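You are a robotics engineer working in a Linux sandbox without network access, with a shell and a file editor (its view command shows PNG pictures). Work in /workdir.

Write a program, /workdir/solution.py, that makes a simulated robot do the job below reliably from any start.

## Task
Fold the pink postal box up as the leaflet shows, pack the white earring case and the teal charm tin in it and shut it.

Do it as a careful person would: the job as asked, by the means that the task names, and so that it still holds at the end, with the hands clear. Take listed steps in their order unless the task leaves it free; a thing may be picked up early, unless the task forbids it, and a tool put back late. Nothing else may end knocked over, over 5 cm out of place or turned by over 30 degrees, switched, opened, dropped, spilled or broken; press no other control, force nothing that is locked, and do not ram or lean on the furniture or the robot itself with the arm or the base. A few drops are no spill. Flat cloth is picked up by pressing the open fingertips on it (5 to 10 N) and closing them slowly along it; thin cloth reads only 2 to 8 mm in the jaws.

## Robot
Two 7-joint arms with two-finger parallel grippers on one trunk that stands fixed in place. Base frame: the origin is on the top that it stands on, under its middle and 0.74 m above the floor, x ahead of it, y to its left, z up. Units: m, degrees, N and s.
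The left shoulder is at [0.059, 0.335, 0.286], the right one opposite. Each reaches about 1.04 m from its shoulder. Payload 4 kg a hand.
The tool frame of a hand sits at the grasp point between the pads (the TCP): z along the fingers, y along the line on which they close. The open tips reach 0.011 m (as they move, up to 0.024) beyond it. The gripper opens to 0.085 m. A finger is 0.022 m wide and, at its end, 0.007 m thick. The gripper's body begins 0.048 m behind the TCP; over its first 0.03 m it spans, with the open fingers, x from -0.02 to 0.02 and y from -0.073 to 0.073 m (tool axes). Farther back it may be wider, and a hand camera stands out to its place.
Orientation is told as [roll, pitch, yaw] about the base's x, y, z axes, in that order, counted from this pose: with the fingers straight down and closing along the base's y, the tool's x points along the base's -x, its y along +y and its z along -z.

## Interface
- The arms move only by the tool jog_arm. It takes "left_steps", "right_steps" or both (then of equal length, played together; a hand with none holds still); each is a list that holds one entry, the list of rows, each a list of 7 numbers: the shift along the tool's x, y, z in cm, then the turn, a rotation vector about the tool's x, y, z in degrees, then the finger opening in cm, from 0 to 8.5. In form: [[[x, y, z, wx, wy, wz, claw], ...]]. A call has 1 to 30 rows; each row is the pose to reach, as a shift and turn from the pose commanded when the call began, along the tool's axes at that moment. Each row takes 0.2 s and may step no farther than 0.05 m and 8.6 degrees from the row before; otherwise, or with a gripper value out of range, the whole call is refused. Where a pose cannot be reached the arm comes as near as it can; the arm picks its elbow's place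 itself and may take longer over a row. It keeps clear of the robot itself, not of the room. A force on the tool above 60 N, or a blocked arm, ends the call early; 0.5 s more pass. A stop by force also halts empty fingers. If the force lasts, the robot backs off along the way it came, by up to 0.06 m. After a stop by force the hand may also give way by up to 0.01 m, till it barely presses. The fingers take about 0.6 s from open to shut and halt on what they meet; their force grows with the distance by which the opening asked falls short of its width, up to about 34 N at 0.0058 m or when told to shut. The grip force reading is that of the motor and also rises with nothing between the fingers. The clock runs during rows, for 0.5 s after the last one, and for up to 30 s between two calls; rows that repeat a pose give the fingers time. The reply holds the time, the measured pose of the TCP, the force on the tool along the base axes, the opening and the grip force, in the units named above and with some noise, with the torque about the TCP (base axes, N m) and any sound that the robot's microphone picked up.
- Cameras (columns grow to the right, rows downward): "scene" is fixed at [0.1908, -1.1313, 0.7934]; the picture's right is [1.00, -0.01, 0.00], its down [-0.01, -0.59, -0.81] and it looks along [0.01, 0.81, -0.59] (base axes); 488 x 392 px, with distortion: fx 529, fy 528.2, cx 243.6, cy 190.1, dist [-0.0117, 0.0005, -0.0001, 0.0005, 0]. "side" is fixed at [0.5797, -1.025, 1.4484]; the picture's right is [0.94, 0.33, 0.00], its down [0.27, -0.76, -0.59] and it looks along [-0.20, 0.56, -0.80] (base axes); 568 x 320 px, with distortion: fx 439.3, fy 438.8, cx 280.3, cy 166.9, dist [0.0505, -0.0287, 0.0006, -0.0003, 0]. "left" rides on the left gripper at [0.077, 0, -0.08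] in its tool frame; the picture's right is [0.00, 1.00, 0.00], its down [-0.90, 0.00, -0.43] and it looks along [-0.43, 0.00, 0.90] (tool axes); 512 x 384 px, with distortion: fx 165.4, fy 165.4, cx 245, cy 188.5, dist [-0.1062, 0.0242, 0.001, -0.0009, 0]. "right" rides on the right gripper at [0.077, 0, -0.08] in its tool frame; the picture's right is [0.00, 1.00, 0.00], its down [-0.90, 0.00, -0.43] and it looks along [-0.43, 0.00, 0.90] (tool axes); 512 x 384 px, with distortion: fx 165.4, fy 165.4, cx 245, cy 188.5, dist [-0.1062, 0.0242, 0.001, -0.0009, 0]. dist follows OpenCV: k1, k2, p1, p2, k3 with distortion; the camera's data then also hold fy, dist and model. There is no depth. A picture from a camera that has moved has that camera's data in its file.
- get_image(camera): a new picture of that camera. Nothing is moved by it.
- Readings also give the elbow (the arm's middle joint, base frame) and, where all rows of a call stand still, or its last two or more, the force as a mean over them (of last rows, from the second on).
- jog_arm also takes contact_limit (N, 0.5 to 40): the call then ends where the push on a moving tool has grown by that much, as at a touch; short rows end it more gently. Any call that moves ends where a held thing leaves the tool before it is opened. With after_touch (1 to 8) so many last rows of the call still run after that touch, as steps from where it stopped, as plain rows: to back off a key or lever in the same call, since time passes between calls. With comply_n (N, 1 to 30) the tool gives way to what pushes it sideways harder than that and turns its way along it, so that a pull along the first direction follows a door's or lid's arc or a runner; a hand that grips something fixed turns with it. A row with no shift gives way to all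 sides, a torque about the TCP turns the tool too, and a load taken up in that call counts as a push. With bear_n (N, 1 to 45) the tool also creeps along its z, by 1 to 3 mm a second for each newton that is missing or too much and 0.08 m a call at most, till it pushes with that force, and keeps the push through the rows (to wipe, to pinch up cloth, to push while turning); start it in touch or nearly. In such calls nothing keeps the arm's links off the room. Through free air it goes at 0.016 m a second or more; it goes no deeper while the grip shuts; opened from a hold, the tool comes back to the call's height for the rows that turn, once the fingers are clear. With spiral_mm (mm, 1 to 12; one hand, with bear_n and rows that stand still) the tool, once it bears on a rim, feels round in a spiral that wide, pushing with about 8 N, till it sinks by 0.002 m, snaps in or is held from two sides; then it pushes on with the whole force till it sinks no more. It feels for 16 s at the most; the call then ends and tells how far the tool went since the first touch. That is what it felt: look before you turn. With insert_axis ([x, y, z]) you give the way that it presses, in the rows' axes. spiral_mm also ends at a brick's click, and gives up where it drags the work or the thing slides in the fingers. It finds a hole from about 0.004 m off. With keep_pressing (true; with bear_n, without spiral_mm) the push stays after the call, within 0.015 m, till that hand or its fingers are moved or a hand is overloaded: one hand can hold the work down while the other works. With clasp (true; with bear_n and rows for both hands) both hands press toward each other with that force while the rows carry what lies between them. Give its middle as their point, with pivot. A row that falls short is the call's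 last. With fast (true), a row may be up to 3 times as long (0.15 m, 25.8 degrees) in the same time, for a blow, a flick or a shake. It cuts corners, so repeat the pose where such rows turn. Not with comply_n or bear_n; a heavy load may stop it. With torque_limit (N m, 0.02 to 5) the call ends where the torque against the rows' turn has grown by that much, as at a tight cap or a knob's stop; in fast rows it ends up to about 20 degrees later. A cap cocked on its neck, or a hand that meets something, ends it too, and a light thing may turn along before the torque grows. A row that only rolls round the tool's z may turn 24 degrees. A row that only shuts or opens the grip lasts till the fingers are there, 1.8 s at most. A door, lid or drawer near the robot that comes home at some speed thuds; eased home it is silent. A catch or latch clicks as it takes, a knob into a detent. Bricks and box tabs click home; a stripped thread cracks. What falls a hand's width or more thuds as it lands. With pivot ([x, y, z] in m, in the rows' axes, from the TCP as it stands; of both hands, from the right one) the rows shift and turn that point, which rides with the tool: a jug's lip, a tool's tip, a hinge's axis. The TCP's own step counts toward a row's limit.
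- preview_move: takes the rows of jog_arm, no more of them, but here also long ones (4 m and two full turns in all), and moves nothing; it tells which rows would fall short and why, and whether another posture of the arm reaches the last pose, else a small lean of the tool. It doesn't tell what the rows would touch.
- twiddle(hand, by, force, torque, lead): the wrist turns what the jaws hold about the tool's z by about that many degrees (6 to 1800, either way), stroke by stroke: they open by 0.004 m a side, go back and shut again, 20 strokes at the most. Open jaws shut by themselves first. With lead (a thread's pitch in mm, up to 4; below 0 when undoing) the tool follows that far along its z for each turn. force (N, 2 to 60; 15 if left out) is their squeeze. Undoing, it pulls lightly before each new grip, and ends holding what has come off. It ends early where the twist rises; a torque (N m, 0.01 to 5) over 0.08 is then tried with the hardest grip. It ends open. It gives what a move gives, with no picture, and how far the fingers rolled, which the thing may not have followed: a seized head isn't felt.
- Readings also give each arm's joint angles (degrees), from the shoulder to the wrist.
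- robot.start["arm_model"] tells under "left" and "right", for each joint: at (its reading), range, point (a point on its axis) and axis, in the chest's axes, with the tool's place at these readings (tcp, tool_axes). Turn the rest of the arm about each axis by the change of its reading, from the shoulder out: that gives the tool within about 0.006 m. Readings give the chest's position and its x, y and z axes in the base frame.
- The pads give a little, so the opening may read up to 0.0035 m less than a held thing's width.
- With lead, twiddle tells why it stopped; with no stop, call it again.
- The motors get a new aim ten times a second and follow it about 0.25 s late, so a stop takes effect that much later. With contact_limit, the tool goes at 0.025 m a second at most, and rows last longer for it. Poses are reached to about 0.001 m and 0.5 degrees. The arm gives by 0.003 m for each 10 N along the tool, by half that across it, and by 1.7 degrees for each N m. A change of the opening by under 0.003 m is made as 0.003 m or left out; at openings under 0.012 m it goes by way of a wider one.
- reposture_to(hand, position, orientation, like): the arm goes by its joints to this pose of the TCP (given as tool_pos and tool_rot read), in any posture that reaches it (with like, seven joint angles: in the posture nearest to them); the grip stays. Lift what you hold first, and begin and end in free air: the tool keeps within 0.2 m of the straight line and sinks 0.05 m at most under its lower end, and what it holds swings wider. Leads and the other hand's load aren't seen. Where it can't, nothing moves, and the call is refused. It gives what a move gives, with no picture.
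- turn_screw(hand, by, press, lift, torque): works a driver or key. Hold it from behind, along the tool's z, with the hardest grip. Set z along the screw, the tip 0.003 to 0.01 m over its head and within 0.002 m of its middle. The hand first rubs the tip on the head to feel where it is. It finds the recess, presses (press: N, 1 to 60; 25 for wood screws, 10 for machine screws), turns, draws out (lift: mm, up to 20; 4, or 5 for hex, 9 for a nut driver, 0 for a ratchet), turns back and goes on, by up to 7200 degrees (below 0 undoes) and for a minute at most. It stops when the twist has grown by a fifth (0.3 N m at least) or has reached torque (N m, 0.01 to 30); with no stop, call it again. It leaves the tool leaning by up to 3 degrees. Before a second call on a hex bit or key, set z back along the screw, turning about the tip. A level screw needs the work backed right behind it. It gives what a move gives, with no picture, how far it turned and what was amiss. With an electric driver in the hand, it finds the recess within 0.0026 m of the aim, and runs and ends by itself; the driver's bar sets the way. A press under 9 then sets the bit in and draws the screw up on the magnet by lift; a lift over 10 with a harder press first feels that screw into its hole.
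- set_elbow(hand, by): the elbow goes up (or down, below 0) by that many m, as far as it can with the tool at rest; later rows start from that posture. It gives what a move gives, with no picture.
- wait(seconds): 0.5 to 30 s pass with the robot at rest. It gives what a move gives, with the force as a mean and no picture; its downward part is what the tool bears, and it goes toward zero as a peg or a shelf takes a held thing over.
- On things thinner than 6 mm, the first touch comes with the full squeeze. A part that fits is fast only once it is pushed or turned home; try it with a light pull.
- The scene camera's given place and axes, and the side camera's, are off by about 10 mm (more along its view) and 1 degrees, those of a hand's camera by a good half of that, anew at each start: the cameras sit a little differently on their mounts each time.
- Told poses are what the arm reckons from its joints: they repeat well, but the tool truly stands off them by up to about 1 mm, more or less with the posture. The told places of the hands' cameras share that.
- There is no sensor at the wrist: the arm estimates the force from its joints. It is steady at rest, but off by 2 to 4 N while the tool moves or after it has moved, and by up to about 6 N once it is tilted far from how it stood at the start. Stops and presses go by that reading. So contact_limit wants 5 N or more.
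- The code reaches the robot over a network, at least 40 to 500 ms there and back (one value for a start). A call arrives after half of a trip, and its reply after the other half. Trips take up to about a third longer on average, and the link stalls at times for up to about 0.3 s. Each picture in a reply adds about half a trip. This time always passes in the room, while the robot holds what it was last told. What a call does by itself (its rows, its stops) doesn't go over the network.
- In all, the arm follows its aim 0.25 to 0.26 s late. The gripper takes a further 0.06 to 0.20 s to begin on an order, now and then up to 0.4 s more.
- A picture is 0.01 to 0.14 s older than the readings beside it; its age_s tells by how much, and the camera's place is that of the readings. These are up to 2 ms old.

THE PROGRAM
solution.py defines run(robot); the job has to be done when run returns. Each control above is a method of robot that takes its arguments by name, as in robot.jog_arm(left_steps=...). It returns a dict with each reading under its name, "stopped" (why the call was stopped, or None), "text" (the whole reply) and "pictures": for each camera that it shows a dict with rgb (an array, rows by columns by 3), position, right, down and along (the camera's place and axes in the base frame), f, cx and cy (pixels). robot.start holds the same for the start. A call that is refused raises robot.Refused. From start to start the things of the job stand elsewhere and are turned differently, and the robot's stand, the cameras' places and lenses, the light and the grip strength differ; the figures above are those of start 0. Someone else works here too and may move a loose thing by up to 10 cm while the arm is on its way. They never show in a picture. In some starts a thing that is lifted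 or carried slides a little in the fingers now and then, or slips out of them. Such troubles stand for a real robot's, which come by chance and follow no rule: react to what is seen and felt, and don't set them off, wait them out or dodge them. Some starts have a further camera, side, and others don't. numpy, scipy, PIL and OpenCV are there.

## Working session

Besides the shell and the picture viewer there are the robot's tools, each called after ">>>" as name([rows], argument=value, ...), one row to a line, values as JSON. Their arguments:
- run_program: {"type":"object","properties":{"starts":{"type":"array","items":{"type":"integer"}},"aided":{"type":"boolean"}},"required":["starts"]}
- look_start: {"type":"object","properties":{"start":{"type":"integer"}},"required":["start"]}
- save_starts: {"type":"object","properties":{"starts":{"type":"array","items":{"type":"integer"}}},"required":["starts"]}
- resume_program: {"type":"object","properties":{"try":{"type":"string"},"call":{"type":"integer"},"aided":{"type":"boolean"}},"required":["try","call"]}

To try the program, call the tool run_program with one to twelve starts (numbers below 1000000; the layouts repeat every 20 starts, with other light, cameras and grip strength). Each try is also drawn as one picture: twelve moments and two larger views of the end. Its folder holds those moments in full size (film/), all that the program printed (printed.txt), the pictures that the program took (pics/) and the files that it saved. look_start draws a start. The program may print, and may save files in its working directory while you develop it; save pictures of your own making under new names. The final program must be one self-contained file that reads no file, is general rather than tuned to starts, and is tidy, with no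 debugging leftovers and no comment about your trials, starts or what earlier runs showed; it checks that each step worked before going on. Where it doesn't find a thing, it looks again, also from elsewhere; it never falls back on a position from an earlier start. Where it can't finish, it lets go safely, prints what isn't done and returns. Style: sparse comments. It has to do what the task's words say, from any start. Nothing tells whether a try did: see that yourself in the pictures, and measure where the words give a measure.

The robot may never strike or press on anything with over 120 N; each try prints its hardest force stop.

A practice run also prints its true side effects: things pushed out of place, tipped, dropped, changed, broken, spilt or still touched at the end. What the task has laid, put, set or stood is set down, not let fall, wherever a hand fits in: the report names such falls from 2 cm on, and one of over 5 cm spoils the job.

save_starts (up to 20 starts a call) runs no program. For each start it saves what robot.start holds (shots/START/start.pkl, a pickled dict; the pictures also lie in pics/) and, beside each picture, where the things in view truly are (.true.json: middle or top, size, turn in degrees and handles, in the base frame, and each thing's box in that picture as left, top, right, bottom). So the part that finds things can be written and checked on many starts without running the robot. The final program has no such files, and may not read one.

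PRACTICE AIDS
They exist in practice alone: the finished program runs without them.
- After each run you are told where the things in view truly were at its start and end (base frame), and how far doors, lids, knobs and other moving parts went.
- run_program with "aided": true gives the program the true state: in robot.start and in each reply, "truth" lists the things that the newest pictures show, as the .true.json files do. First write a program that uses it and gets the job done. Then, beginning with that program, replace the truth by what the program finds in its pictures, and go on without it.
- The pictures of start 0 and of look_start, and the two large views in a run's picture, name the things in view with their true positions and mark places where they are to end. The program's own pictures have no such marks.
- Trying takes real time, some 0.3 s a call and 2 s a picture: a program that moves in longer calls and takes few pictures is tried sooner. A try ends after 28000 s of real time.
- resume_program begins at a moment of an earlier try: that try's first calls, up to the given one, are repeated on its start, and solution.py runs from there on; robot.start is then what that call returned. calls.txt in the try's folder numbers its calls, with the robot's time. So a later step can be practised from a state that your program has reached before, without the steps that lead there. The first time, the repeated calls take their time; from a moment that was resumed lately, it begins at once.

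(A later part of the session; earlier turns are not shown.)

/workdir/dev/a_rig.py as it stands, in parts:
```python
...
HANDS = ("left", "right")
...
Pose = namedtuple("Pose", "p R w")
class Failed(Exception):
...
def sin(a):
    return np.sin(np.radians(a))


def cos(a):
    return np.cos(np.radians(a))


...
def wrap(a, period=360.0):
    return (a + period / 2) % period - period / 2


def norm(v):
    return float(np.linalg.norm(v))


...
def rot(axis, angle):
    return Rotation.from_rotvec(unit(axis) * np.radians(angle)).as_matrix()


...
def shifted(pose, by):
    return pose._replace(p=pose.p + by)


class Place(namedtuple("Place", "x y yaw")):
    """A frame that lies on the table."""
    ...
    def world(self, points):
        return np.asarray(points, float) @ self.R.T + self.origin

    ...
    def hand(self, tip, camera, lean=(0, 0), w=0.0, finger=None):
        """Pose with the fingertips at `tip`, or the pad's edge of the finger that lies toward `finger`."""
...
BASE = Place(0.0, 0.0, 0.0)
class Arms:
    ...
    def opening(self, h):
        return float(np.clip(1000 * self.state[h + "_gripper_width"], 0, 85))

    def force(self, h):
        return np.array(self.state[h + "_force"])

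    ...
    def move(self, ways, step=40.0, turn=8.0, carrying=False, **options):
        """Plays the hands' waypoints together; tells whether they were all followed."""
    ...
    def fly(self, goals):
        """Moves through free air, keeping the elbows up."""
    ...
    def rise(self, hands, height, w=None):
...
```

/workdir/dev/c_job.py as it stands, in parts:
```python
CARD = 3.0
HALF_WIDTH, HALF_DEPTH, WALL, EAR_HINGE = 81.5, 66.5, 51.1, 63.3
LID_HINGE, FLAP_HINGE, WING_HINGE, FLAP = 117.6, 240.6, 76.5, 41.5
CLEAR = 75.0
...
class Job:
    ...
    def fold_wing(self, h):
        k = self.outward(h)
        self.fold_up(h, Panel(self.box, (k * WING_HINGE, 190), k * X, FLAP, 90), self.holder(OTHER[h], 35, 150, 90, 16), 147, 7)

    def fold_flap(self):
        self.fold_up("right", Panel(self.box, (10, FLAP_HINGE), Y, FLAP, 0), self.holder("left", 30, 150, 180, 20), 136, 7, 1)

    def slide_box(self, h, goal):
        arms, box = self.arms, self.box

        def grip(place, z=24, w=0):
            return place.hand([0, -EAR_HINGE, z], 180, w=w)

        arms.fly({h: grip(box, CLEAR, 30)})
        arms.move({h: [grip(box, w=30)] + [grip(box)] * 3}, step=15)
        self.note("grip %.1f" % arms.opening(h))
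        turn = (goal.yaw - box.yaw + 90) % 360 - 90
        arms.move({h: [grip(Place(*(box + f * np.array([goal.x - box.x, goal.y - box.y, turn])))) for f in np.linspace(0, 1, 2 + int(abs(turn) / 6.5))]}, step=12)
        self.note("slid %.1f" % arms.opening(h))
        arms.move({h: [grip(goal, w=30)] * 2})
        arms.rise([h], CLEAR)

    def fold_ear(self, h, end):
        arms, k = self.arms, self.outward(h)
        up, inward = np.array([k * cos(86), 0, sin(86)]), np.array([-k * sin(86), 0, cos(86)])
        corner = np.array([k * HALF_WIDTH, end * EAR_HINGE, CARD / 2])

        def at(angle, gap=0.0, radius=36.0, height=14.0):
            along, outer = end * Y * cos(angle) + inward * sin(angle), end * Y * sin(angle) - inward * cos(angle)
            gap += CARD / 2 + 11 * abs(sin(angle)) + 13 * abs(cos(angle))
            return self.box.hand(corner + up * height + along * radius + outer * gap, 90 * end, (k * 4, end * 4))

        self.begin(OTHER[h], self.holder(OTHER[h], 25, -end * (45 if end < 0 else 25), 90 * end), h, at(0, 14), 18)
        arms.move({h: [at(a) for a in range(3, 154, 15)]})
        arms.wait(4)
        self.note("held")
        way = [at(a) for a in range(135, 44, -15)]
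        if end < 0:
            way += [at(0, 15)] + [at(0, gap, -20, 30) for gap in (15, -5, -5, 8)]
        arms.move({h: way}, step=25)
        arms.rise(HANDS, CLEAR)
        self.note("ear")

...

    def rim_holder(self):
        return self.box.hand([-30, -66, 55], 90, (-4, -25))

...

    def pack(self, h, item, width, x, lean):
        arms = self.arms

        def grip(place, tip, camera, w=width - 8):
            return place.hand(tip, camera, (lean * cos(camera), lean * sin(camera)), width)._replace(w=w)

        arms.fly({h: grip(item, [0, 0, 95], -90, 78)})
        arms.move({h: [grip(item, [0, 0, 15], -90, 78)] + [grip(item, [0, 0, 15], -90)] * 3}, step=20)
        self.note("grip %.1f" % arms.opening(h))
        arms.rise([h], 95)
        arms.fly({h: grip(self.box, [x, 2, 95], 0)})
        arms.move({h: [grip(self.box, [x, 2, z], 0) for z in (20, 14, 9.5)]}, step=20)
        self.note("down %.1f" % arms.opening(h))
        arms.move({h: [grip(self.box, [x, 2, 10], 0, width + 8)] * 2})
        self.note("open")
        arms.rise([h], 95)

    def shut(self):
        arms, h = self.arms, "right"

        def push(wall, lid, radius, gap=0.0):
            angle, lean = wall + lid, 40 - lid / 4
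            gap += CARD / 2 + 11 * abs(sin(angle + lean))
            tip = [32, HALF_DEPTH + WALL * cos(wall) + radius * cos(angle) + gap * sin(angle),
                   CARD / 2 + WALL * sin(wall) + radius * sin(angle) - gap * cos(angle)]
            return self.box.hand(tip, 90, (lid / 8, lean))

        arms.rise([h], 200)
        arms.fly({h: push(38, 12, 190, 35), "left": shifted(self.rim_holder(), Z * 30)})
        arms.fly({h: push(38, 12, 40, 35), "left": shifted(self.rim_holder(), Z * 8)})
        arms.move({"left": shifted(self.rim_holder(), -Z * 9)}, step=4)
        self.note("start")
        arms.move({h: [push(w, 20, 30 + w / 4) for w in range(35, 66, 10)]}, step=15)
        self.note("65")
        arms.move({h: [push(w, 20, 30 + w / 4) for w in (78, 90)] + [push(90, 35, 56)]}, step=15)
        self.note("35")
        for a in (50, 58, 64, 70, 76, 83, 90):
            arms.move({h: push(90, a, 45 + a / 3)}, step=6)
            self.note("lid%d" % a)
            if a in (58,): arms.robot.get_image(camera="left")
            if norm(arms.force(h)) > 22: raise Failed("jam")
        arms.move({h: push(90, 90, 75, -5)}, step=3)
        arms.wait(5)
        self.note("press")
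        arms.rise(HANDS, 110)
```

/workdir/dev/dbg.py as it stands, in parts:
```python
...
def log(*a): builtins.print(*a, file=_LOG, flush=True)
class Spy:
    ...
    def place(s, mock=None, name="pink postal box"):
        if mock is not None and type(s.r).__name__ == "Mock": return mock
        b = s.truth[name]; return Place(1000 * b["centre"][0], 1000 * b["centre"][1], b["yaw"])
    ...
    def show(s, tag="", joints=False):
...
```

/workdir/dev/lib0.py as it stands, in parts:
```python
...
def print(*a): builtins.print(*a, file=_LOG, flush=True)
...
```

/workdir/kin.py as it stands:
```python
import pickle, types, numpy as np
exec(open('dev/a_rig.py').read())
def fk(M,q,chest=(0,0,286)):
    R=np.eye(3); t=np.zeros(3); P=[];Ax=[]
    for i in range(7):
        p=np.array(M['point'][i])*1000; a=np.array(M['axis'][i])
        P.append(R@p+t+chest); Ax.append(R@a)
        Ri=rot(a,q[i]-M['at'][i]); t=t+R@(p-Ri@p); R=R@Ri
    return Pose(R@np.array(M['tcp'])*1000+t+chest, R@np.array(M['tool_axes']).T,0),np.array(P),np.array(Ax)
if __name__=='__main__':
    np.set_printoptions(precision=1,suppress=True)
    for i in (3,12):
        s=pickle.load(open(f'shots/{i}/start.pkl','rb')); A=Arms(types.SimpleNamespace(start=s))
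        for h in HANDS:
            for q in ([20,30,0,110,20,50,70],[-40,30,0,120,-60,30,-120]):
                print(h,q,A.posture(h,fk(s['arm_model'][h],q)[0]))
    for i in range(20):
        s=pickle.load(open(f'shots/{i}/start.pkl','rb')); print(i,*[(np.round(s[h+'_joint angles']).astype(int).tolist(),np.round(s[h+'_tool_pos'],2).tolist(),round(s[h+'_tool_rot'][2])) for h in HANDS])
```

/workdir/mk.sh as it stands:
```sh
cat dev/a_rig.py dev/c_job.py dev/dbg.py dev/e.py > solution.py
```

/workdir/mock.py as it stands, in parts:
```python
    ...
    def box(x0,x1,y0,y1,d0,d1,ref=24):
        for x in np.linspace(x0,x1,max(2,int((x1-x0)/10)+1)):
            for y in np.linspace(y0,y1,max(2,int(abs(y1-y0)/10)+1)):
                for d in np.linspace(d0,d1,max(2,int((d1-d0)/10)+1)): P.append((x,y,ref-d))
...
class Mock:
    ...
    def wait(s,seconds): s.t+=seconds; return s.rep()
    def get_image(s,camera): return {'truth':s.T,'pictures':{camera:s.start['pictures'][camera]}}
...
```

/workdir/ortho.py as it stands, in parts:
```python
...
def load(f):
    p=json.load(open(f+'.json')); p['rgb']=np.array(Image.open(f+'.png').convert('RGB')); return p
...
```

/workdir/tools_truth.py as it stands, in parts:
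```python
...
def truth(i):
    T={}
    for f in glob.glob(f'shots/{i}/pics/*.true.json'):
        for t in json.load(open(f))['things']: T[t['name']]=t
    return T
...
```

View /workdir/v/leaf1.png

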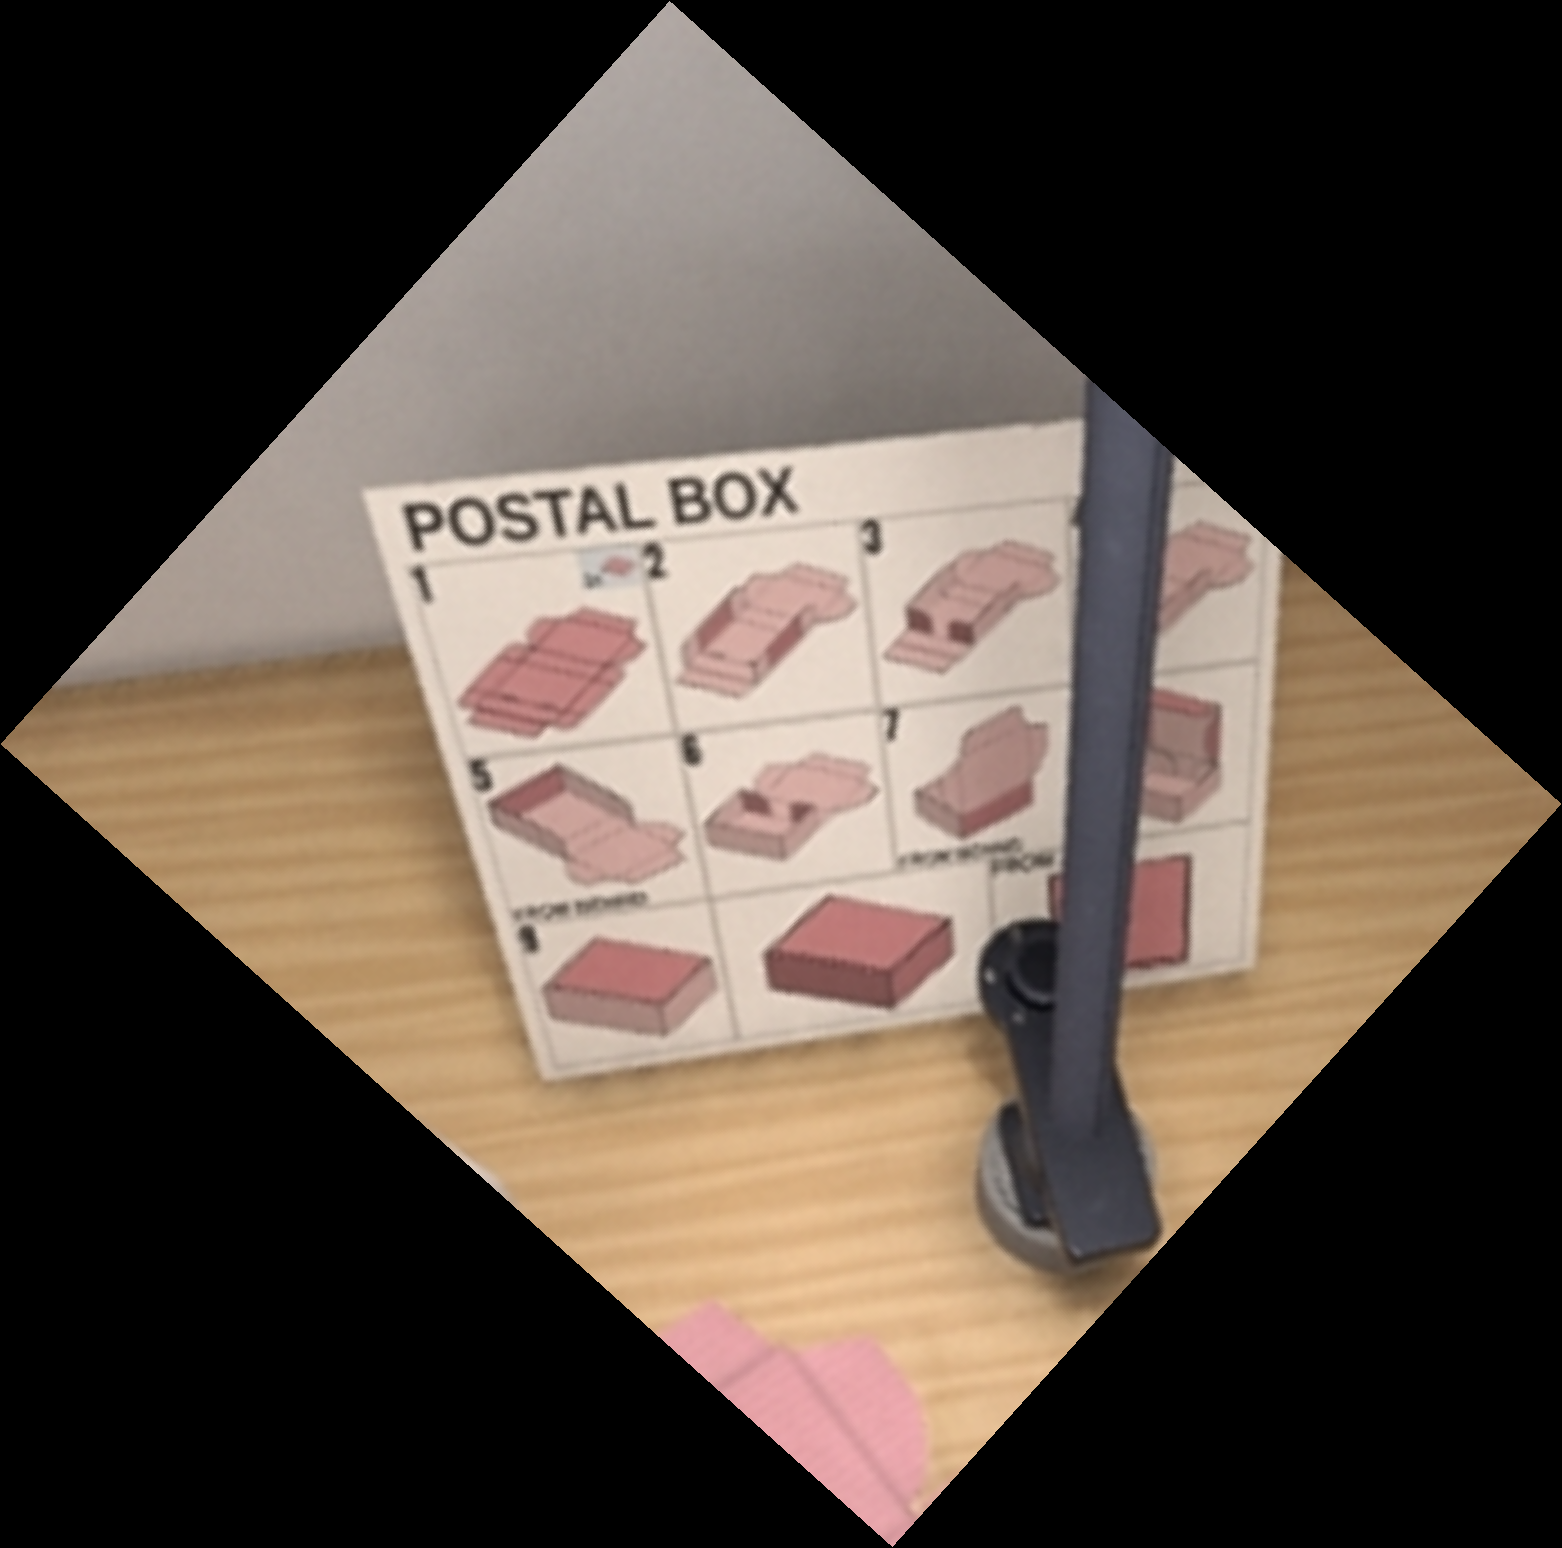

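```bash
cd /workdir && cat runs/037*/log.txt; echo; cat runs/041*/log.txt; python3 - <<'E'
import json,glob
f=sorted(glob.glob('shots/12/pics/*scene*.true.json'))[0]
t=json.load(open(f))
t=t['things'] if isinstance(t,dict) else t
for x in t:
    if 'box' in x['name'] and any(k in x['name'] for k in ('lid','flap','back wall')) or x['name']=='pink postal box': print(json.dumps(x)[:700])
E
cat mock.py | head -60
```

```text
#6 start t=335 200,0,2,-91  bw=40 fw=90 iw=98 lbe=87 lfe=90 llw=82 ls=89 l=21 lf=85 rbe=88 rlw=82 rs=89 wt=81 F-2,4,22 F0,0,0
#7 38 t=337 200,0,3,-91 1 bw=90 l=36 rbe=90 F-4,4,22 F1,-0,-0
#8 lid50 t=338 200,-1,3,-91 2 llw=86 l=47 rlw=86 F-4,3,23 F1,2,1
#9 lid58 t=339 200,-1,2,-91 1 llw=87 l=56 rlw=87 F-3,3,23 F1,0,1
#10 lid64 t=340 200,-1,2,-91  l=58 F-3,3,22 F5,-1,5
#11 lid68 t=341 200,-1,2,-91  l=64 lf=97 F-3,3,23 F3,-0,2
#13 lid72 t=342 200,-1,2,-91  l=70 lf=100 F-2,3,23 F1,1,2
#14 lid76 t=342 200,-1,2,-91  l=74 F-2,3,23 F1,1,2
#16 lid80 t=343 200,-1,2,-91  l=78 lf=98 F-2,3,23 F-0,1,2
#17 lid85 t=344 200,-1,2,-91  l=83 lf=96 F-2,3,23 F2,-0,2
#18 lid90 t=345 200,-1,2,-91  llw=88 l=87 lf=93 rlw=88 F-2,3,23 F3,-1,6
#19 press t=346 200,-1,2,-91  l=91 lf=89 F-2,3,23 F1,-0,4
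#20 press t=347 200,-1,2,-91  l=93 lf=88 F-2,3,23 F2,1,9
#23 end t=352 200,-1,2,-91  bw=83 l=63 lf=85 rbe=89 F-0,-1,-2 F-0,0,-0

#6 15 t=274 200,0,3,-91 1 bw=8 fw=90 iw=98 lbe=87 llw=82 ls=89 l=9 lf=75 rbe=88 rlw=82 rs=89 wt=81 F-1,3,24 F3,2,1
#7 35 t=276 200,0,3,-91 1 bw=16 l=15 lf=69 F-2,3,24 F3,1,1
#8 55 t=277 199,-1,4,-91 2 bw=32 l=18 F-3,3,24 F1,1,1
#9 75 t=279 199,-1,4,-92 3 bw=52 fw=90 l=17 F-3,3,24 F2,1,-1
#10 95 t=280 199,-1,4,-92 2 bw=74 lbe=88 l=16 F-2,2,23 F1,1,1
#11 115 t=282 197,-3,3,-93 1 bw=90 lbe=90 l=17 lf=61 rbe=90 F-10,2,20 F10,-2,-1
#13 rel t=289 197,-3,2,-93  bw=41 lbe=87 l=4 lf=62 rbe=88 F-3,1,22 F-1,1,1
#15 up t=291 197,-3,2,-94  fw=90 F-1,0,-0 F-1,0,-0
#20 start t=298 197,-3,2,-94   F-1,4,22 F0,0,-1
#21 65 t=301 197,-3,3,-94 1 bw=70 fw=90 lbe=88 l=6 lf=63 F-1,4,21 F1,1,-1
#22 35 t=303 191,-6,3,-97 1 bw=91 lbe=94 l=17 lf=52 rbe=94 F-12,5,22 F15,-9,1
#23 lid50 t=304 188,-1,1,-103  lbe=107 l=20 lf=37 rbe=107 F-34,8,27 F28,-13,10
FAILED jam
{"name": "pink postal box", "centre": [0.213, 0.051, 0.002], "size": [0.163, 0.133, 0.003], "yaw": 87.0, "tilt": 0, "foot_top_z": [0.0, 0.003], "box": [171, 204, 262, 271]}
{"name": "pink postal box back wall", "centre": [0.121, 0.055, 0.002], "moves": "turns", "axis": [0.05, 1.0, 0.0], "pivot": [0.146, 0.054, 0.002], "now": -0.0, "shut_open": [90.0, 0.0], "box": [155, 196, 217, 243]}
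"""kinematic dry run: python3 mock.py start"""
import sys, pickle, os, numpy as np
from kin import *
from tools_truth import truth
from scipy.spatial import cKDTree
def cloud(w):
    P=[]; t=tip_reach(w)
    def box(x0,x1,y0,y1,d0,d1,ref=24):
        for x in np.linspace(x0,x1,max(2,int((x1-x0)/10)+1)):
            for y in np.linspace(y0,y1,max(2,int(abs(y1-y0)/10)+1)):
                for d in np.linspace(d0,d1,max(2,int((d1-d0)/10)+1)): P.append((x,y,ref-d))
    def cyl(r,d0,d1):
        for d in np.arange(d0,d1,10):
            for a in range(0,360,15): P.append((r*cos(a),r*sin(a),24-d))
    for s in (1,-1):
        box(-11,11,s*w/2,s*(w/2+5),0,7,t); box(-11,11,s*w/2,s*(w/2+13),7,42,t)
        for f in np.linspace(0,1,6): 
            y=(w/2+32)*(1-f)+(67+w/14)*f; box(-18,18,s*(y-15),s*y,48+47*f,50+47*f,t*(1-f)+24*f)
    box(-21,21,-45,45,72,133); cyl(39,133,175); cyl(44,175,330); box(-60,-30,-15,15,113,152); box(65,105,-22,22,100,148); box(40,92,-45,45,168,208)
    return np.array(P)
class Refused(Exception): pass
class Mock:
    Refused=Refused
    def __init__(s,i):
        s.start=pickle.load(open(f'/workdir/shots/{i}/start.pkl','rb')); s.M=s.start['arm_model']
        s.T=list(truth(i).values()); s.start['truth']=s.T; s.t=0; s.n=0
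        s.q={h:np.array(s.start[h+'_joint angles'],float) for h in HANDS}; s.w={h:85. for h in HANDS}
        s.cmd={h:fk(s.M[h],s.q[h])[0] for h in HANDS}; s.hook=None
    def jac(s,h,q):
        p,P,A=fk(s.M[h],q); return p,P,np.vstack([np.cross(A,p.p-P).T/1000,A.T])
    def ik(s,h,goal,q=None,it=8):
        q=s.q[h].copy() if q is None else np.array(q,float); lo,hi=np.array(s.M[h]['range']).T
        for _ in range(it):
            p,P,J=s.jac(h,q); e=np.r_[(goal.p-p.p)/1000,np.radians(p.R@turn_between(p.R,goal.R))]
            if norm(e)<1e-4: break
            dq=np.degrees(J.T@np.linalg.solve(J@J.T+1e-4*np.eye(6),e)); q=np.clip(q+dq*min(1,20/abs(dq).max()),lo,hi)
        return q,norm(e[:3])<.003 and norm(e[3:])<.03
    def rep(s,text=''):
        r={'t':s.t,'stopped':None,'text':text,'truth':s.T,'chest position':[0,0,.286]}
        for h in HANDS:
            p,P,A=fk(s.M[h],s.q[h])
            r.update({h+'_tool_pos':p.p/1000,h+'_tool_rot':Rotation.from_matrix(p.R@DOWN).as_euler('xyz',degrees=True),h+'_force':[0,0,0],h+'_gripper_width':s.w[h]/1000,h+'_finger_force':0,h+'_joint angles':s.q[h].copy(),h+'_elbow':P[3]/1000})
        return r
    def points(s,h):
        p,P,A=fk(s.M[h],s.q[h]); k=round(s.w[h]/5)*5
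        if k not in CL: CL[k]=cloud(k)
        return CL[k]@p.R.T+p.p,P
    def check(s,W):
        C={h:s.points(h) for h in HANDS}
        d=cKDTree(C['left'][0]).query(C['right'][0],distance_upper_bound=80)[0].min(); W['hands']=min(W.get('hands',99),d)
        F={h:np.linspace(C[h][1][3],C[h][1][5],12) for h in HANDS}
        W['arms']=min(W.get('arms',99),cKDTree(F['left']).query(F['right'])[0].min()-100,*[cKDTree(C[OTHER[h]][0]).query(F[h])[0].min()-50 for h in HANDS])
        for h in HANDS:
            c=C[h][0]
            W['wall']=min(W.get('wall',99),470-max(c[:,1].max(),F[h][:,1].max()+50))
            W['mast']=min(W.get('mast',99),(np.hypot(c[:,0],c[:,1])-50)[c[:,2]<130].min(initial=99))
            W['base']=min(W.get('base',99),(np.hypot(c[:,0]-60,abs(c[:,1])-330)-55).min())
            W['table']=min(W.get('table',99),c[:,2].min()+45)
            if s.hook: s.hook(h,c,W)
    def jog_arm(s,fast=False,**kw):
```

```bash
cd /workdir
tail -3 runs/041*/calls.txt; sed -n 158,163p runs/041*/calls.txt | cut -c1-100
python3 - <<'E'
s=open('dev/c_job.py').read()
i=s.index('    def shut(self):')
s=s[:i]+'''    def shut(self):
        arms, h = self.arms, "right"

        def push(wall, lid, radius, gap=0.0):
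            angle, lean = wall + lid, 44 - lid / 3.5
            gap += CARD / 2 + 11 * abs(sin(angle + lean))
            tip = [32, HALF_DEPTH + WALL * cos(wall) + radius * cos(angle) + gap * sin(angle),
                   CARD / 2 + WALL * sin(wall) + radius * sin(angle) - gap * cos(angle)]
            return self.box.hand(tip, 90, (lid / 8, lean))

        def rim(y=-66, z=55, lean=27):
            return self.box.hand([-30, y, z], 90, (-4, -lean))

        arms.rise([h], 200)
        arms.fly({h: push(38, 4, 190, 35), "left": rim(z=85)})
        arms.fly({h: push(38, 4, 40, 35), "left": rim(z=63)})
        arms.move({"left": rim(z=48)}, step=4)
        self.note("start")
        arms.move({h: [push(w, 15, 30 + w / 4) for w in range(30, 66, 10)]}, step=15)
        self.note("60")
        arms.move({h: [push(w, 18, 30 + w / 4) for w in (75, 90)] + [push(90, 35, 56)]}, step=15)
        self.note("35")
        arms.move({h: push(90, 48, 60)}, step=6)
        self.note("48")
        arms.move({"left": [rim(z=59), rim(-105, 76, 6)]}, step=10)
        self.note("free")
        arms.move({h: push(90, 63, 64)}, step=6)
        self.note("63")
        for y, z in ((-88, 72), (-78, 61), (-66, 56), (-66, 51)):
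            arms.move({"left": rim(y, z, 6)}, step=6)
            self.note("tuck")
        arms.robot.get_image(camera="left")
        for a in (70, 78, 84):
            arms.move({h: push(90, a, 43 + a / 3)}, step=6)
            self.note("lid%d" % a)
            if norm(arms.force(h)) > 22: raise Failed("jam")
        arms.move({"left": [rim(-68, 59, 6), rim(-105, 76, 6)]}, step=10)
        arms.move({h: push(90, 90, 74, -5)}, step=3)
        arms.wait(5)
        self.note("press")
        arms.rise(HANDS, 110)
'''
s=s.replace("turn = (goal.yaw - box.yaw + 90) % 360 - 90","turn = wrap(goal.yaw - box.yaw - 45) + 45")
open('dev/c_job.py','w').write(s)
E
cat > dev/e.py <<'E'

def run(robot):
    S = Spy(robot); J = Job(S); A = J.arms; J.note = S.show; G = Place(200, 0, -90)
    S.get_image(camera="left"); B = J.box = S.place(G); h = "right"
    def loc(): J.box = S.place(G)
    try:
        A.fly({"left": BASE.hand([300, 200, 150], 0)}); G = Place(240, -70, -120)
        A.fly({h: B.hand([0, -63, 200], 180)})
        J.slide_box(h, G); loc()
        J.shut()
        A.wait(3); S.get_image(camera="left"); S.show("end")
        A.wait(20); S.show("end")
    except Failed as e: log("FAILED", e)
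E
sh mk.sh; python3 mock.py 12 | grep '^   #'
```

```text
167 300.9 s jog_arm
168 302.6 s jog_arm
169 304.0 s jog_arm
158 286.5 s wait
159 289.0 s jog_arm
160 290.0 s jog_arm
161 291.3 s jog_arm
162 292.1 s jog_arm
163 294.0 s jog_arm
   #2 jog_arm 2.7s ['wall=-127']
   #22 jog_arm 1.3s ['hands=6']
   #23 jog_arm 0.9s ['hands=6']
   #25 jog_arm 1.1s ['hands=3']
   #26 jog_arm 1.1s ['hands=3']
   #27 jog_arm 1.1s ['hands=1']
   #28 jog_arm 1.9s ['hands=2']
```

```bash
cd /workdir && sed -i 's/return self.box.hand(\[-30, y, z\], 90, (-4, -lean))/return self.box.hand([-30, y, z], 90, (lean \/ 4 - 11, -lean))/; s/, 6)\]}, step=10)/, 8)]}, step=10)/; s/rim(y, z, 6)/rim(y, z, 8)/; s/rim(-68, 59, 6)/rim(-68, 59, 8)/' dev/c_job.py && sh mk.sh; python3 mock.py 12 | grep '^   #'
```

```text
   #2 jog_arm 2.7s ['wall=-127']
   #22 jog_arm 1.3s ['hands=14']
   #25 jog_arm 1.1s ['hands=10']
   #26 jog_arm 1.1s ['hands=9']
   #27 jog_arm 1.1s ['hands=9']
   #28 jog_arm 1.9s ['hands=9']
```

>>> resume_program(try="041", call=161, aided=true)

```text
refused: try: one of 031_start12, 032_start12, 033_start12, 034_start12, 035_start12, 036_start12, 037_start12, 038_start12, 039_start12, 040_start12, 041_start12, 042_start12
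```

```bash
cd /workdir && cat runs/$(ls runs | tail -1)/log.txt
```

```text
#5 grip 9.6 t=274 202,1,2,-90  fw=90 iw=99 lbe=87 lfe=90 llw=82 ls=89 rbe=88 rfe=90 rs=89 wt=82 F0,-1,0 F-1,0,-1
#6 slid 9.6 t=275 261,0,2,-90   F0,-1,0 F-1,0,-0
#13 15 t=288 260,0,2,-91  bw=7 iw=98 l=10 lf=79 rlw=82 F-3,2,24 F6,0,1
#14 35 t=290 260,-1,2,-91  bw=13 l=20 lf=75 F-3,2,24 F3,1,1
#15 55 t=291 259,-1,3,-92 1 fw=90 lfe=91 l=40 lf=72 rfe=91 F-3,2,22 F1,1,-0
#16 75 t=293 259,-1,2,-92  bw=-1 l=12 F-3,2,24 F0,0,0
#17 95 t=294 259,-1,2,-92   F-3,2,24 F0,-0,1
#18 115 t=296 259,-2,2,-92   F-3,2,24 F-1,1,-0
#20 rel t=303 259,-2,2,-92  lf=69 F-3,2,24 F-1,1,-0
#22 up t=305 260,-1,2,-92  fw=90 lfe=90 rfe=90 F-0,-1,1 F-1,-0,0
   #24 jog_arm 2.1s ['right hand out of reach, approached as far as the arm can: row 7 (row 7: joint 6 at its end (1 is at the shoulder); short by 0.008 m and 7.0 degrees)']
   #25 jog_arm 0.8s ['right hand out of reach, approached as far as the arm can: row 1 (row 1: joint 6 at its end (1 is at the shoulder); short by 0.006 m and 5.0 degrees)']
   #26 jog_arm 0.7s ['right hand out of reach, approached as far as the arm can: row 1 (row 1: joint 6 at its end (1 is at the shoulder); short by 0.007 m and 4.0 degrees)']
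   #27 jog_arm 0.8s ['right hand out of reach, approached as far as the arm can: row 1 (row 1: joint 6 at its end (1 is at the shoulder); short by 0.006 m and 3.0 degrees)']
   #29 jog_arm 0.7s ['right hand out of reach, approached as far as the arm can: row 1 (row 1: joint 6 at its end (1 is at the shoulder); short by 0.004 m and 5.0 degrees)']
FAILED a hand could not get to its place
```

>>> resume_program(try="041_start12", call=161, aided=true)

```text
start 12: the program ran to its end; ended at 368 s after 34 calls; force stops 0; side effects: none; picture: runs/043_start12/film.png
truly, at the start (base frame, m): pink postal box middle [0.213, 0.051, 0.002], turned 87.0 degrees; white earring case middle [0.225, 0.277, 0.017], turned 68.0 degrees; pink postal box inside top [0.211, 0.051, 0.003], turned 87.0 degrees; teal charm tin middle [0.306, 0.243, 0.017], turned 68.0 degrees; pink postal box inner wall middle [0.362, 0.044, 0.002], turned to -0.0 degrees (shut 90.0, open 0.0); pink postal box wall top middle [0.334, 0.046, 0.002], turned to -0.0 degrees (shut 90.0, open 0.0); pink postal box front wall middle [0.305, 0.047, 0.002], turned to -0.0 degrees (shut 90.0, open 0.0); pink postal box left front ear middle [0.3, -0.06, 0.002], turned to -0.0 degrees (shut 90.0, open 0.0); pink postal box right front ear middle [0.31, 0.154, 0.002], turned to -0.0 degrees (shut 90.0, open 0.0); pink postal box left side middle [0.208, -0.056, 0.002], turned to -0.0 degrees (shut 90.0, open 0.0); pink postal box right side middle [0.218, 0.158, 0.002], turned to -0.0 degrees (shut 90.0, open 0.0); order board middle [0.267, 0.26, 0.006], turned 68.0 degrees; pink postal box back wall middle [0.121, 0.055, 0.002], turned to -0.0 degrees (shut 90.0, open 0.0);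 pink postal box left back ear middle [0.116, -0.052, 0.002], turned to 0.0 degrees (shut 90.0, open 0.0); pink postal box right back ear middle [0.126, 0.162, 0.002], turned to 0.0 degrees (shut 90.0, open 0.0)
truly, at the end (base frame, m): pink postal box middle [0.227, -0.061, 0.002], turned -126.0 degrees; white earring case middle [0.225, 0.277, 0.017], turned 68.0 degrees; pink postal box inside top [0.228, -0.062, 0.003], turned -126.0 degrees; teal charm tin middle [0.306, 0.243, 0.017], turned 68.0 degrees; pink postal box wall top middle [0.175, -0.024, 0.053], turned to 81.7 degrees (shut 90.0, open 0.0); pink postal box lid middle [0.231, -0.064, 0.049], turned to 92.6 degrees (shut 90.0, open 0.0); pink postal box right lid wing middle [0.184, -0.126, 0.03], turned to 88.0 degrees (shut 90.0, open 0.0); pink postal box front wall middle [0.173, -0.022, 0.027], turned to 89.5 degrees (shut 90.0, open 0.0); pink postal box inner wall middle [0.179, -0.027, 0.028], turned to 97.4 degrees (shut 90.0, open 0.0); pink postal box right back ear middle [0.247, -0.142, 0.027], turned to 90.0 degrees (shut 90.0, open 0.0); pink postal box right side middle [0.179, -0.128, 0.027], turned to 89.6 degrees (shut 90.0, open 0.0); pink postal box lid flap middle [0.181, -0.028, 0.025], turned to 87.6 degrees (shut 90.0, open 0.0); pink postal box back wall middle [0.281, -0.1, 0.027], turned to 90.5 degrees (shut 90.0, open 0.0); pink postal box left back ear middle [0.309, -0.055, 0.027], turned to 90.0 degrees (shut 90.0, open 0.0); pink postal box left lid wing middle [0.275, 0.0, 0.03], turned to 88.0 degrees (shut 90.0, open 0.0); pink postal box left side middle [0.275, 0.005, 0.027], turned to 89.6 degrees (shut 90.0, open 0.0)
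truly, parts that move: pink postal box inner wall turns from 90 (shut) to 0 (open) degrees: -0 at the start, -0 to 98.8 on the way, 97.4 at the end; pink postal box wall top turns from 90 (shut) to 0 (open) degrees: -0 at the start, -0 to 81.7 on the way, 81.7 at the end; pink postal box front wall turns from 90 (shut) to 0 (open) degrees: -0 at the start, -0 to 90.5 on the way, 89.5 at the end; pink postal box left front ear turns from 90 (shut) to 0 (open) degrees: -0 at the start, -0 to 90.6 on the way, 89.6 at the end; pink postal box right front ear turns from 90 (shut) to 0 (open) degrees: -0 at the start, -0 to 90.8 on the way, 89.6 at the end; pink postal box left side turns from 90 (shut) to 0 (open) degrees: -0 at the start, -0 to 89.6 on the way, 89.6 at the end; pink postal box right side turns from 90 (shut) to 0 (open) degrees: -0 at the start, -0 to 89.6 on the way, 89.6 at the end; pink postal box back wall turns from 90 (shut) to 0 (open) degrees: -0 at the start, -0 to 90.5 on the way, 90.5 at the end
```

```bash
cd /workdir && cat runs/$(ls runs | tail -1)/log.txt
```

```text
#6 grip 9.6 t=302 198,-3,2,-94  bw=41 fw=90 iw=99 lbe=87 lfe=90 llw=82 ls=89 rbe=88 rfe=90 rs=89 wt=82 F-0,-1,0 F-1,0,-1
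#7 slid 9.6 t=304 242,-70,2,-120  l=4 F-0,-1,0 F-0,-0,-1
#14 start t=318 241,-70,2,-120  bw=39 iw=98 lf=62 rlw=82 F-1,4,18 F-0,0,1
#15 60 t=321 241,-70,2,-120  bw=64 fw=90 l=6 lf=63 rfe=90 F-1,4,18 F0,0,-0
#16 35 t=323 241,-70,3,-120 1 bw=90 l=33 rbe=90 F-3,5,18 F3,-1,1
#17 48 t=324 241,-70,2,-120  llw=86 l=47 rlw=86 F-2,4,17 F1,0,-0
#18 free t=326 240,-70,2,-120  fw=90 l=46 rfe=90 F-1,-1,1 F-0,0,1
#19 63 t=327 229,-63,2,-122  llw=87 l=55 rlw=87 F-1,-2,0 F-0,0,2
#20 tuck t=328 230,-63,2,-123  l=54 lf=70 F-2,1,-0 F2,1,4
#21 tuck t=329 231,-63,2,-123  lf=89 F-1,1,0 F2,1,3
#22 tuck t=330 231,-64,2,-124  lf=105 F-3,1,-1 F2,0,4
#23 tuck t=331 231,-64,2,-124  fw=90 lf=106 rfe=90 F-3,2,10 F2,0,4
#25 lid70 t=332 231,-64,2,-124  l=61 lf=114 F-3,2,10 F4,-2,2
#26 lid78 t=333 231,-64,2,-124  l=69 lf=119 F-3,2,10 F3,-4,7
#27 lid84 t=334 231,-64,1,-124  fw=90 l=71 rfe=90 F-4,3,11 F6,-5,18
#30 press t=343 228,-61,2,-126  lbe=90 l=93 lf=88 rlw=88 F0,-1,0 F0,-0,8
#33 end t=348 227,-61,2,-126   F-0,-1,-1 F-1,-0,-1
#34 end t=368 227,-61,2,-126   F-0,-1,-1 F-1,-1,-1
```

```bash
cd /workdir
python3 - <<'E'
s=open('dev/c_job.py').read()
i=s.index('    def slide_box(self'); j=s.index('    def fold_ear(')
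s=s[:i]+'''    def carry(self, tilt, stops):
        """Takes the box by its front wall through (place, tilt about the back edge, dwell) stops."""
        arms, h = self.arms, "right"

        def grip(at, z=24, w=0):
            place = Place(*at[:3])
            pose, R = place.hand([0, -EAR_HINGE, z], 180, w=w), rot(place.R[:, 0], -at[3])
            hinge = place.world([0, HALF_DEPTH, CARD / 2])
            return Pose(hinge + R @ (pose.p - hinge), R @ pose.R, w)

        at = np.array([*self.box, tilt])
        arms.fly({h: grip(at, CLEAR, 36)})
        arms.move({h: [grip(at, w=36)] + [grip(at)] * 3}, step=15)
        self.note("grip %.1f" % arms.opening(h))
        for place, tilt, dwell in stops:
            change = np.array([*place, tilt]) - at
            change[2] = wrap(change[2] - 45) + 45
            steps = np.linspace(0, 1, 2 + int(norm(change[2:]) / 6.5))
            arms.move({h: [grip(at + f * change) for f in steps]}, step=15)
            at = at + change
            if dwell:
                arms.wait(dwell)
            self.note("slid %.1f" % arms.opening(h))
        arms.move({h: [grip(at, w=36)] * 3 + [grip(at, CLEAR, 36)]}, step=20)
        self.box = Place(*at[:3])

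'''+s[j:]
i=s.index('    def rim_holder(self'); j=s.index('    def pack(')
s=s[:i]+s[j:]
s=s.replace("(k * WING_HINGE, 190)","(k * WING_HINGE, 182)").replace("35, 150, 90, 16","35, 143, 90, 16").replace('30, 150, 180, 20), 136, 7, 1)','30, 143, 180, 20), 120, 7, 1)')
s=s.replace('''        arms.move({"left": [rim(z=59), rim(-105, 76, 8)]}, step=10)''','''        arms.move({"left": [rim(z=60), rim(-85, 56), rim(-82, 42), rim(-78, 42)]}, step=10)''')
s=s.replace("for y, z in ((-88, 72)","for y, z in ((-105, 50), (-100, 76), (-88, 72)")
open('dev/c_job.py','w').write(s)
E
cat > dev/e.py <<'E'

def run(robot):
    S = Spy(robot); J = Job(S); A = J.arms; J.note = S.show; G = Place(200, 0, -90)
    S.get_image(camera="left"); J.box = S.place(G); h = "right"
    B = Place(195, 0, -90)
    try:
        A.fly({"left": BASE.hand([350, 200, 150], 0)})
        J.carry(0, [(Place(200, -40, -135), 0, 0), (Place(200, -40, -135), 90, 5), (Place(200, -40, -135), 0, 0), (B, 0, 0), (B, 48, 0)])
        S.show("released")
        A.rise([h], 190)
        A.fly({h: BASE.hand([380, -150, 190], 0)})
        S.get_image(camera="scene")
        J.fold_wing("left"); J.fold_wing("right"); J.fold_flap()
        A.fly({"left": BASE.hand([350, 200, 150], 0), h: shifted(A.aim[h], Z * 100)})
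        S.get_image(camera="scene")
        J.carry(S.truth["pink postal box"].get("tilt") or 48, [(B, 0, 0), (Place(240, -70, -120), 0, 0)])
        J.shut()
        A.wait(3); S.get_image(camera="left"); S.show("end")
    except Failed as e: log("FAILED", e)
E
sh mk.sh; python3 mock.py 12 | grep '^   #'
```

```text
   #2 jog_arm 2.7s ['wall=-127']
   #10 jog_arm 2.3s ['mast=15']
   #19 jog_arm 3.5s ['hands=8']
   #22 jog_arm 1.7s ['hands=11']
   #24 jog_arm 1.1s ['hands=12']
   #27 jog_arm 3.5s ['hands=8']
   #30 jog_arm 1.7s ['hands=11']
   #47 jog_arm 2.5s ['mast=15']
   #48 jog_arm 1.9s ['mast=15']
   #51 jog_arm 2.1s ['left jump [ 30.   8.  22.   0.  47.  -4. -54.]; ']
   #64 jog_arm 1.3s ['hands=14']
   #67 jog_arm 1.1s ['hands=10']
   #68 jog_arm 1.1s ['hands=9']
   #69 jog_arm 1.1s ['hands=9']
   #70 jog_arm 1.9s ['hands=9']
```

```bash
cd /workdir && sed -i 's/35, 143, 90, 16/40, 143, 90, 16/' dev/c_job.py && sh mk.sh
```

```text
(no output)
```

>>> resume_program(try="043_start12", call=120, aided=true)

```text
start 12: the program ran to its end; ended at 363 s after 75 calls; force stops 0; side effects: none; picture: runs/044_start12/film.png
truly, at the start (base frame, m): pink postal box middle [0.213, 0.051, 0.002], turned 87.0 degrees; white earring case middle [0.225, 0.277, 0.017], turned 68.0 degrees; pink postal box inside top [0.211, 0.051, 0.003], turned 87.0 degrees; teal charm tin middle [0.306, 0.243, 0.017], turned 68.0 degrees; pink postal box inner wall middle [0.362, 0.044, 0.002], turned to -0.0 degrees (shut 90.0, open 0.0); pink postal box wall top middle [0.334, 0.046, 0.002], turned to -0.0 degrees (shut 90.0, open 0.0); pink postal box front wall middle [0.305, 0.047, 0.002], turned to -0.0 degrees (shut 90.0, open 0.0); pink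 postal box left front ear middle [0.3, -0.06, 0.002], turned to -0.0 degrees (shut 90.0, open 0.0); pink postal box right front ear middle [0.31, 0.154, 0.002], turned to -0.0 degrees (shut 90.0, open 0.0); pink postal box left side middle [0.208, -0.056, 0.002], turned to -0.0 degrees (shut 90.0, open 0.0); pink postal box right side middle [0.218, 0.158, 0.002], turned to -0.0 degrees (shut 90.0, open 0.0); order board middle [0.267, 0.26, 0.006], turned 68.0 degrees; pink postal box back wall middle [0.121, 0.055, 0.002], turned to -0.0 degrees (shut 90.0, open 0.0); pink postal box left back ear middle [0.116, -0.052, 0.002], turned to 0.0 degrees (shut 90.0, open 0.0); pink postal box right back ear middle [0.126, 0.162, 0.002], turned to 0.0 degrees (shut 90.0, open 0.0)
truly, at the end (base frame, m): pink postal box middle [0.233, -0.071, 0.002], turned -129.0 degrees; white earring case middle [0.225, 0.277, 0.017], turned 68.0 degrees; pink postal box inside top [0.234, -0.072, 0.003], turned -129.0 degrees; teal charm tin middle [0.306, 0.243, 0.017], turned 68.0 degrees; pink postal box lid middle [0.237, -0.074, 0.061], turned to 81.8 degrees (shut 90.0, open 0.0); pink postal box wall top middle [0.183, -0.031, 0.053], turned to 81.4 degrees (shut 90.0, open 0.0); pink postal box right lid wing middle [0.175, -0.147, 0.063], turned to -4.2 degrees (shut 90.0, open 0.0); pink postal box lid flap middle [0.189, -0.036, 0.049], turned to 96.2 degrees (shut 90.0, open 0.0); pink postal box front wall middle [0.181, -0.029, 0.027], turned to 89.5 degrees (shut 90.0, open 0.0); pink postal box right side middle [0.182, -0.135, 0.027], turned to 89.1 degrees (shut 90.0, open 0.0); pink postal box inner wall middle [0.186, -0.034, 0.028], turned to 97.8 degrees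 (shut 90.0, open 0.0); pink postal box right back ear middle [0.249, -0.152, 0.027], turned to 89.7 degrees (shut 90.0, open 0.0); pink postal box back wall middle [0.285, -0.113, 0.027], turned to 90.2 degrees (shut 90.0, open 0.0); pink postal box left back ear middle [0.316, -0.069, 0.027], turned to 89.7 degrees (shut 90.0, open 0.0); pink postal box left lid wing middle [0.295, 0.002, 0.063], turned to -4.2 degrees (shut 90.0, open 0.0); pink postal box left side middle [0.284, -0.007, 0.027], turned to 89.1 degrees (shut 90.0, open 0.0)
truly, parts that move: pink postal box inner wall turns from 90 (shut) to 0 (open) degrees: -0 at the start, -0 to 99 on the way, 97.8 at the end; pink postal box wall top turns from 90 (shut) to 0 (open) degrees: -0 at the start, -0 to 81.7 on the way, 81.4 at the end; pink postal box front wall turns from 90 (shut) to 0 (open) degrees: -0 at the start, -0 to 90.5 on the way, 89.5 at the end; pink postal box left front ear turns from 90 (shut) to 0 (open) degrees: -0 at the start, -0 to 90.1 on the way, 89.6 at the end; pink postal box right front ear turns from 90 (shut) to 0 (open) degrees: -0 at the start, -0 to -0 on the way, -0 at the end; pink postal box left side turns from 90 (shut) to 0 (open) degrees: -0 at the start, -0 to 89.1 on the way, 89.1 at the end; pink postal box right side turns from 90 (shut) to 0 (open) degrees: -0 at the start, -0 to 89.2 on the way, 89.1 at the end; pink postal box back wall turns from 90 (shut) to 0 (open) degrees: -0 at the start, -0 to 90.6 on the way, 90.2 at the end
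```

```bash
cd /workdir && cat runs/$(ls runs | tail -1)/log.txt
```

```text
#4 grip 9.6 t=214 202,0,2,-90  fw=90 iw=99 lbe=87 lfe=90 ls=89 rbe=88 rs=89 wt=82 F-1,-2,1 F-0,-1,1
#5 slid 9.6 t=216 201,-40,2,-135   F-1,-2,1 F-1,1,-0
#7 slid 9.6 t=228 249,-90,68,-135 89 bw=89 fw=90 lbe=90 rbe=90 F-1,-2,1 F0,-1,4
#8 slid 9.6 t=234 201,-40,2,-135  bw=38 fw=90 lbe=86 rbe=87 F-1,-2,1 F-0,1,0
#9 slid 9.6 t=236 196,0,2,-90   F-1,-2,1 F-0,-0,-1
#10 slid 9.6 t=239 218,-1,51,-90 48 bw=48 F-1,-2,1 F0,1,-0
#11 released t=241 213,-1,46,-90 42 bw=42 iw=98 F-1,-2,1 F-0,1,0
#18 lift t=251 213,-1,46,-90 42 llw=39 F3,11,4 F-4,-3,18
#20 held t=260 213,-1,46,-90 42 llw=9 F1,-1,-0 F-4,-2,18
#22 done t=263 213,-1,46,-90 42  F-1,-0,-1 F-1,1,-1
#26 lift t=270 213,0,46,-90 42 rlw=41 F-2,3,17 F-0,-11,5
#28 held t=279 213,-1,46,-90 42 rlw=9 F-2,3,16 F-0,1,-0
#30 done t=282 213,-1,46,-90 42  F-0,-1,0 F0,-0,-1
#35 lift t=292 213,0,46,-90 42 lf=45 F-3,2,29 F6,0,0
#37 held t=297 213,0,46,-90 42 lf=112 F-3,2,29 F2,-0,3
#39 done t=300 209,0,45,-90 41 bw=41 lf=61 F-1,-2,1 F-0,0,-0
#45 grip 9.6 t=310 212,0,45,-90 41 iw=99 F-1,-1,1 F0,0,1
#46 slid 9.6 t=313 196,0,2,-90  bw=39 F-1,-1,1 F-1,0,2
#47 slid 9.6 t=314 240,-71,2,-120   F-1,-1,1 F-2,1,2
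#54 start t=330 239,-70,2,-120  bw=38 iw=98 lf=59 F-1,1,14 F1,-0,0
#55 60 t=332 239,-70,2,-120  bw=66 fw=90 lbe=88 l=1 lf=61 F-1,2,15 F0,-0,-0
#56 35 t=334 239,-70,3,-120 1 bw=90 lbe=90 l=32 rbe=90 F-3,2,15 F3,-0,-0
#57 48 t=336 239,-70,2,-121 1 l=46 F-2,2,15 F2,-1,1
#58 free t=337 238,-70,2,-123  fw=90 l=45 F-2,2,1 F1,-1,2
#59 63 t=339 236,-71,2,-126  l=60 F-2,2,0 F0,-0,1
#60 tuck t=341 236,-71,2,-126   F-1,-3,0 F-0,-0,2
#61 tuck t=342 236,-71,2,-126   F-1,0,0 F0,0,1
#62 tuck t=343 236,-71,2,-126   F-2,-1,1 F0,-0,1
#63 tuck t=344 236,-72,2,-127  lf=74 F-2,1,0 F1,-1,2
#64 tuck t=346 237,-72,2,-128  l=58 lf=90 F-3,2,-2 F2,-2,4
#65 tuck t=346 237,-72,2,-128  lf=93 F-4,3,6 F2,-1,3
#67 lid70 t=347 237,-72,2,-128  l=65 lf=99 F-4,3,6 F2,-2,2
#68 lid78 t=348 237,-72,2,-128  l=74 rlw=8 F-4,3,6 F3,-2,4
#69 lid84 t=350 237,-72,2,-128  llw=2 l=79 lf=98 rlw=2 F-4,3,6 F4,-3,8
#72 press t=358 235,-71,2,-129  llw=-18 l=90 lf=91 rlw=-18 F-1,-1,0 F2,-3,12
#75 end t=363 233,-71,2,-129  llw=-4 l=82 lf=96 rlw=-4 F-0,-1,-0 F-0,-0,-1
```

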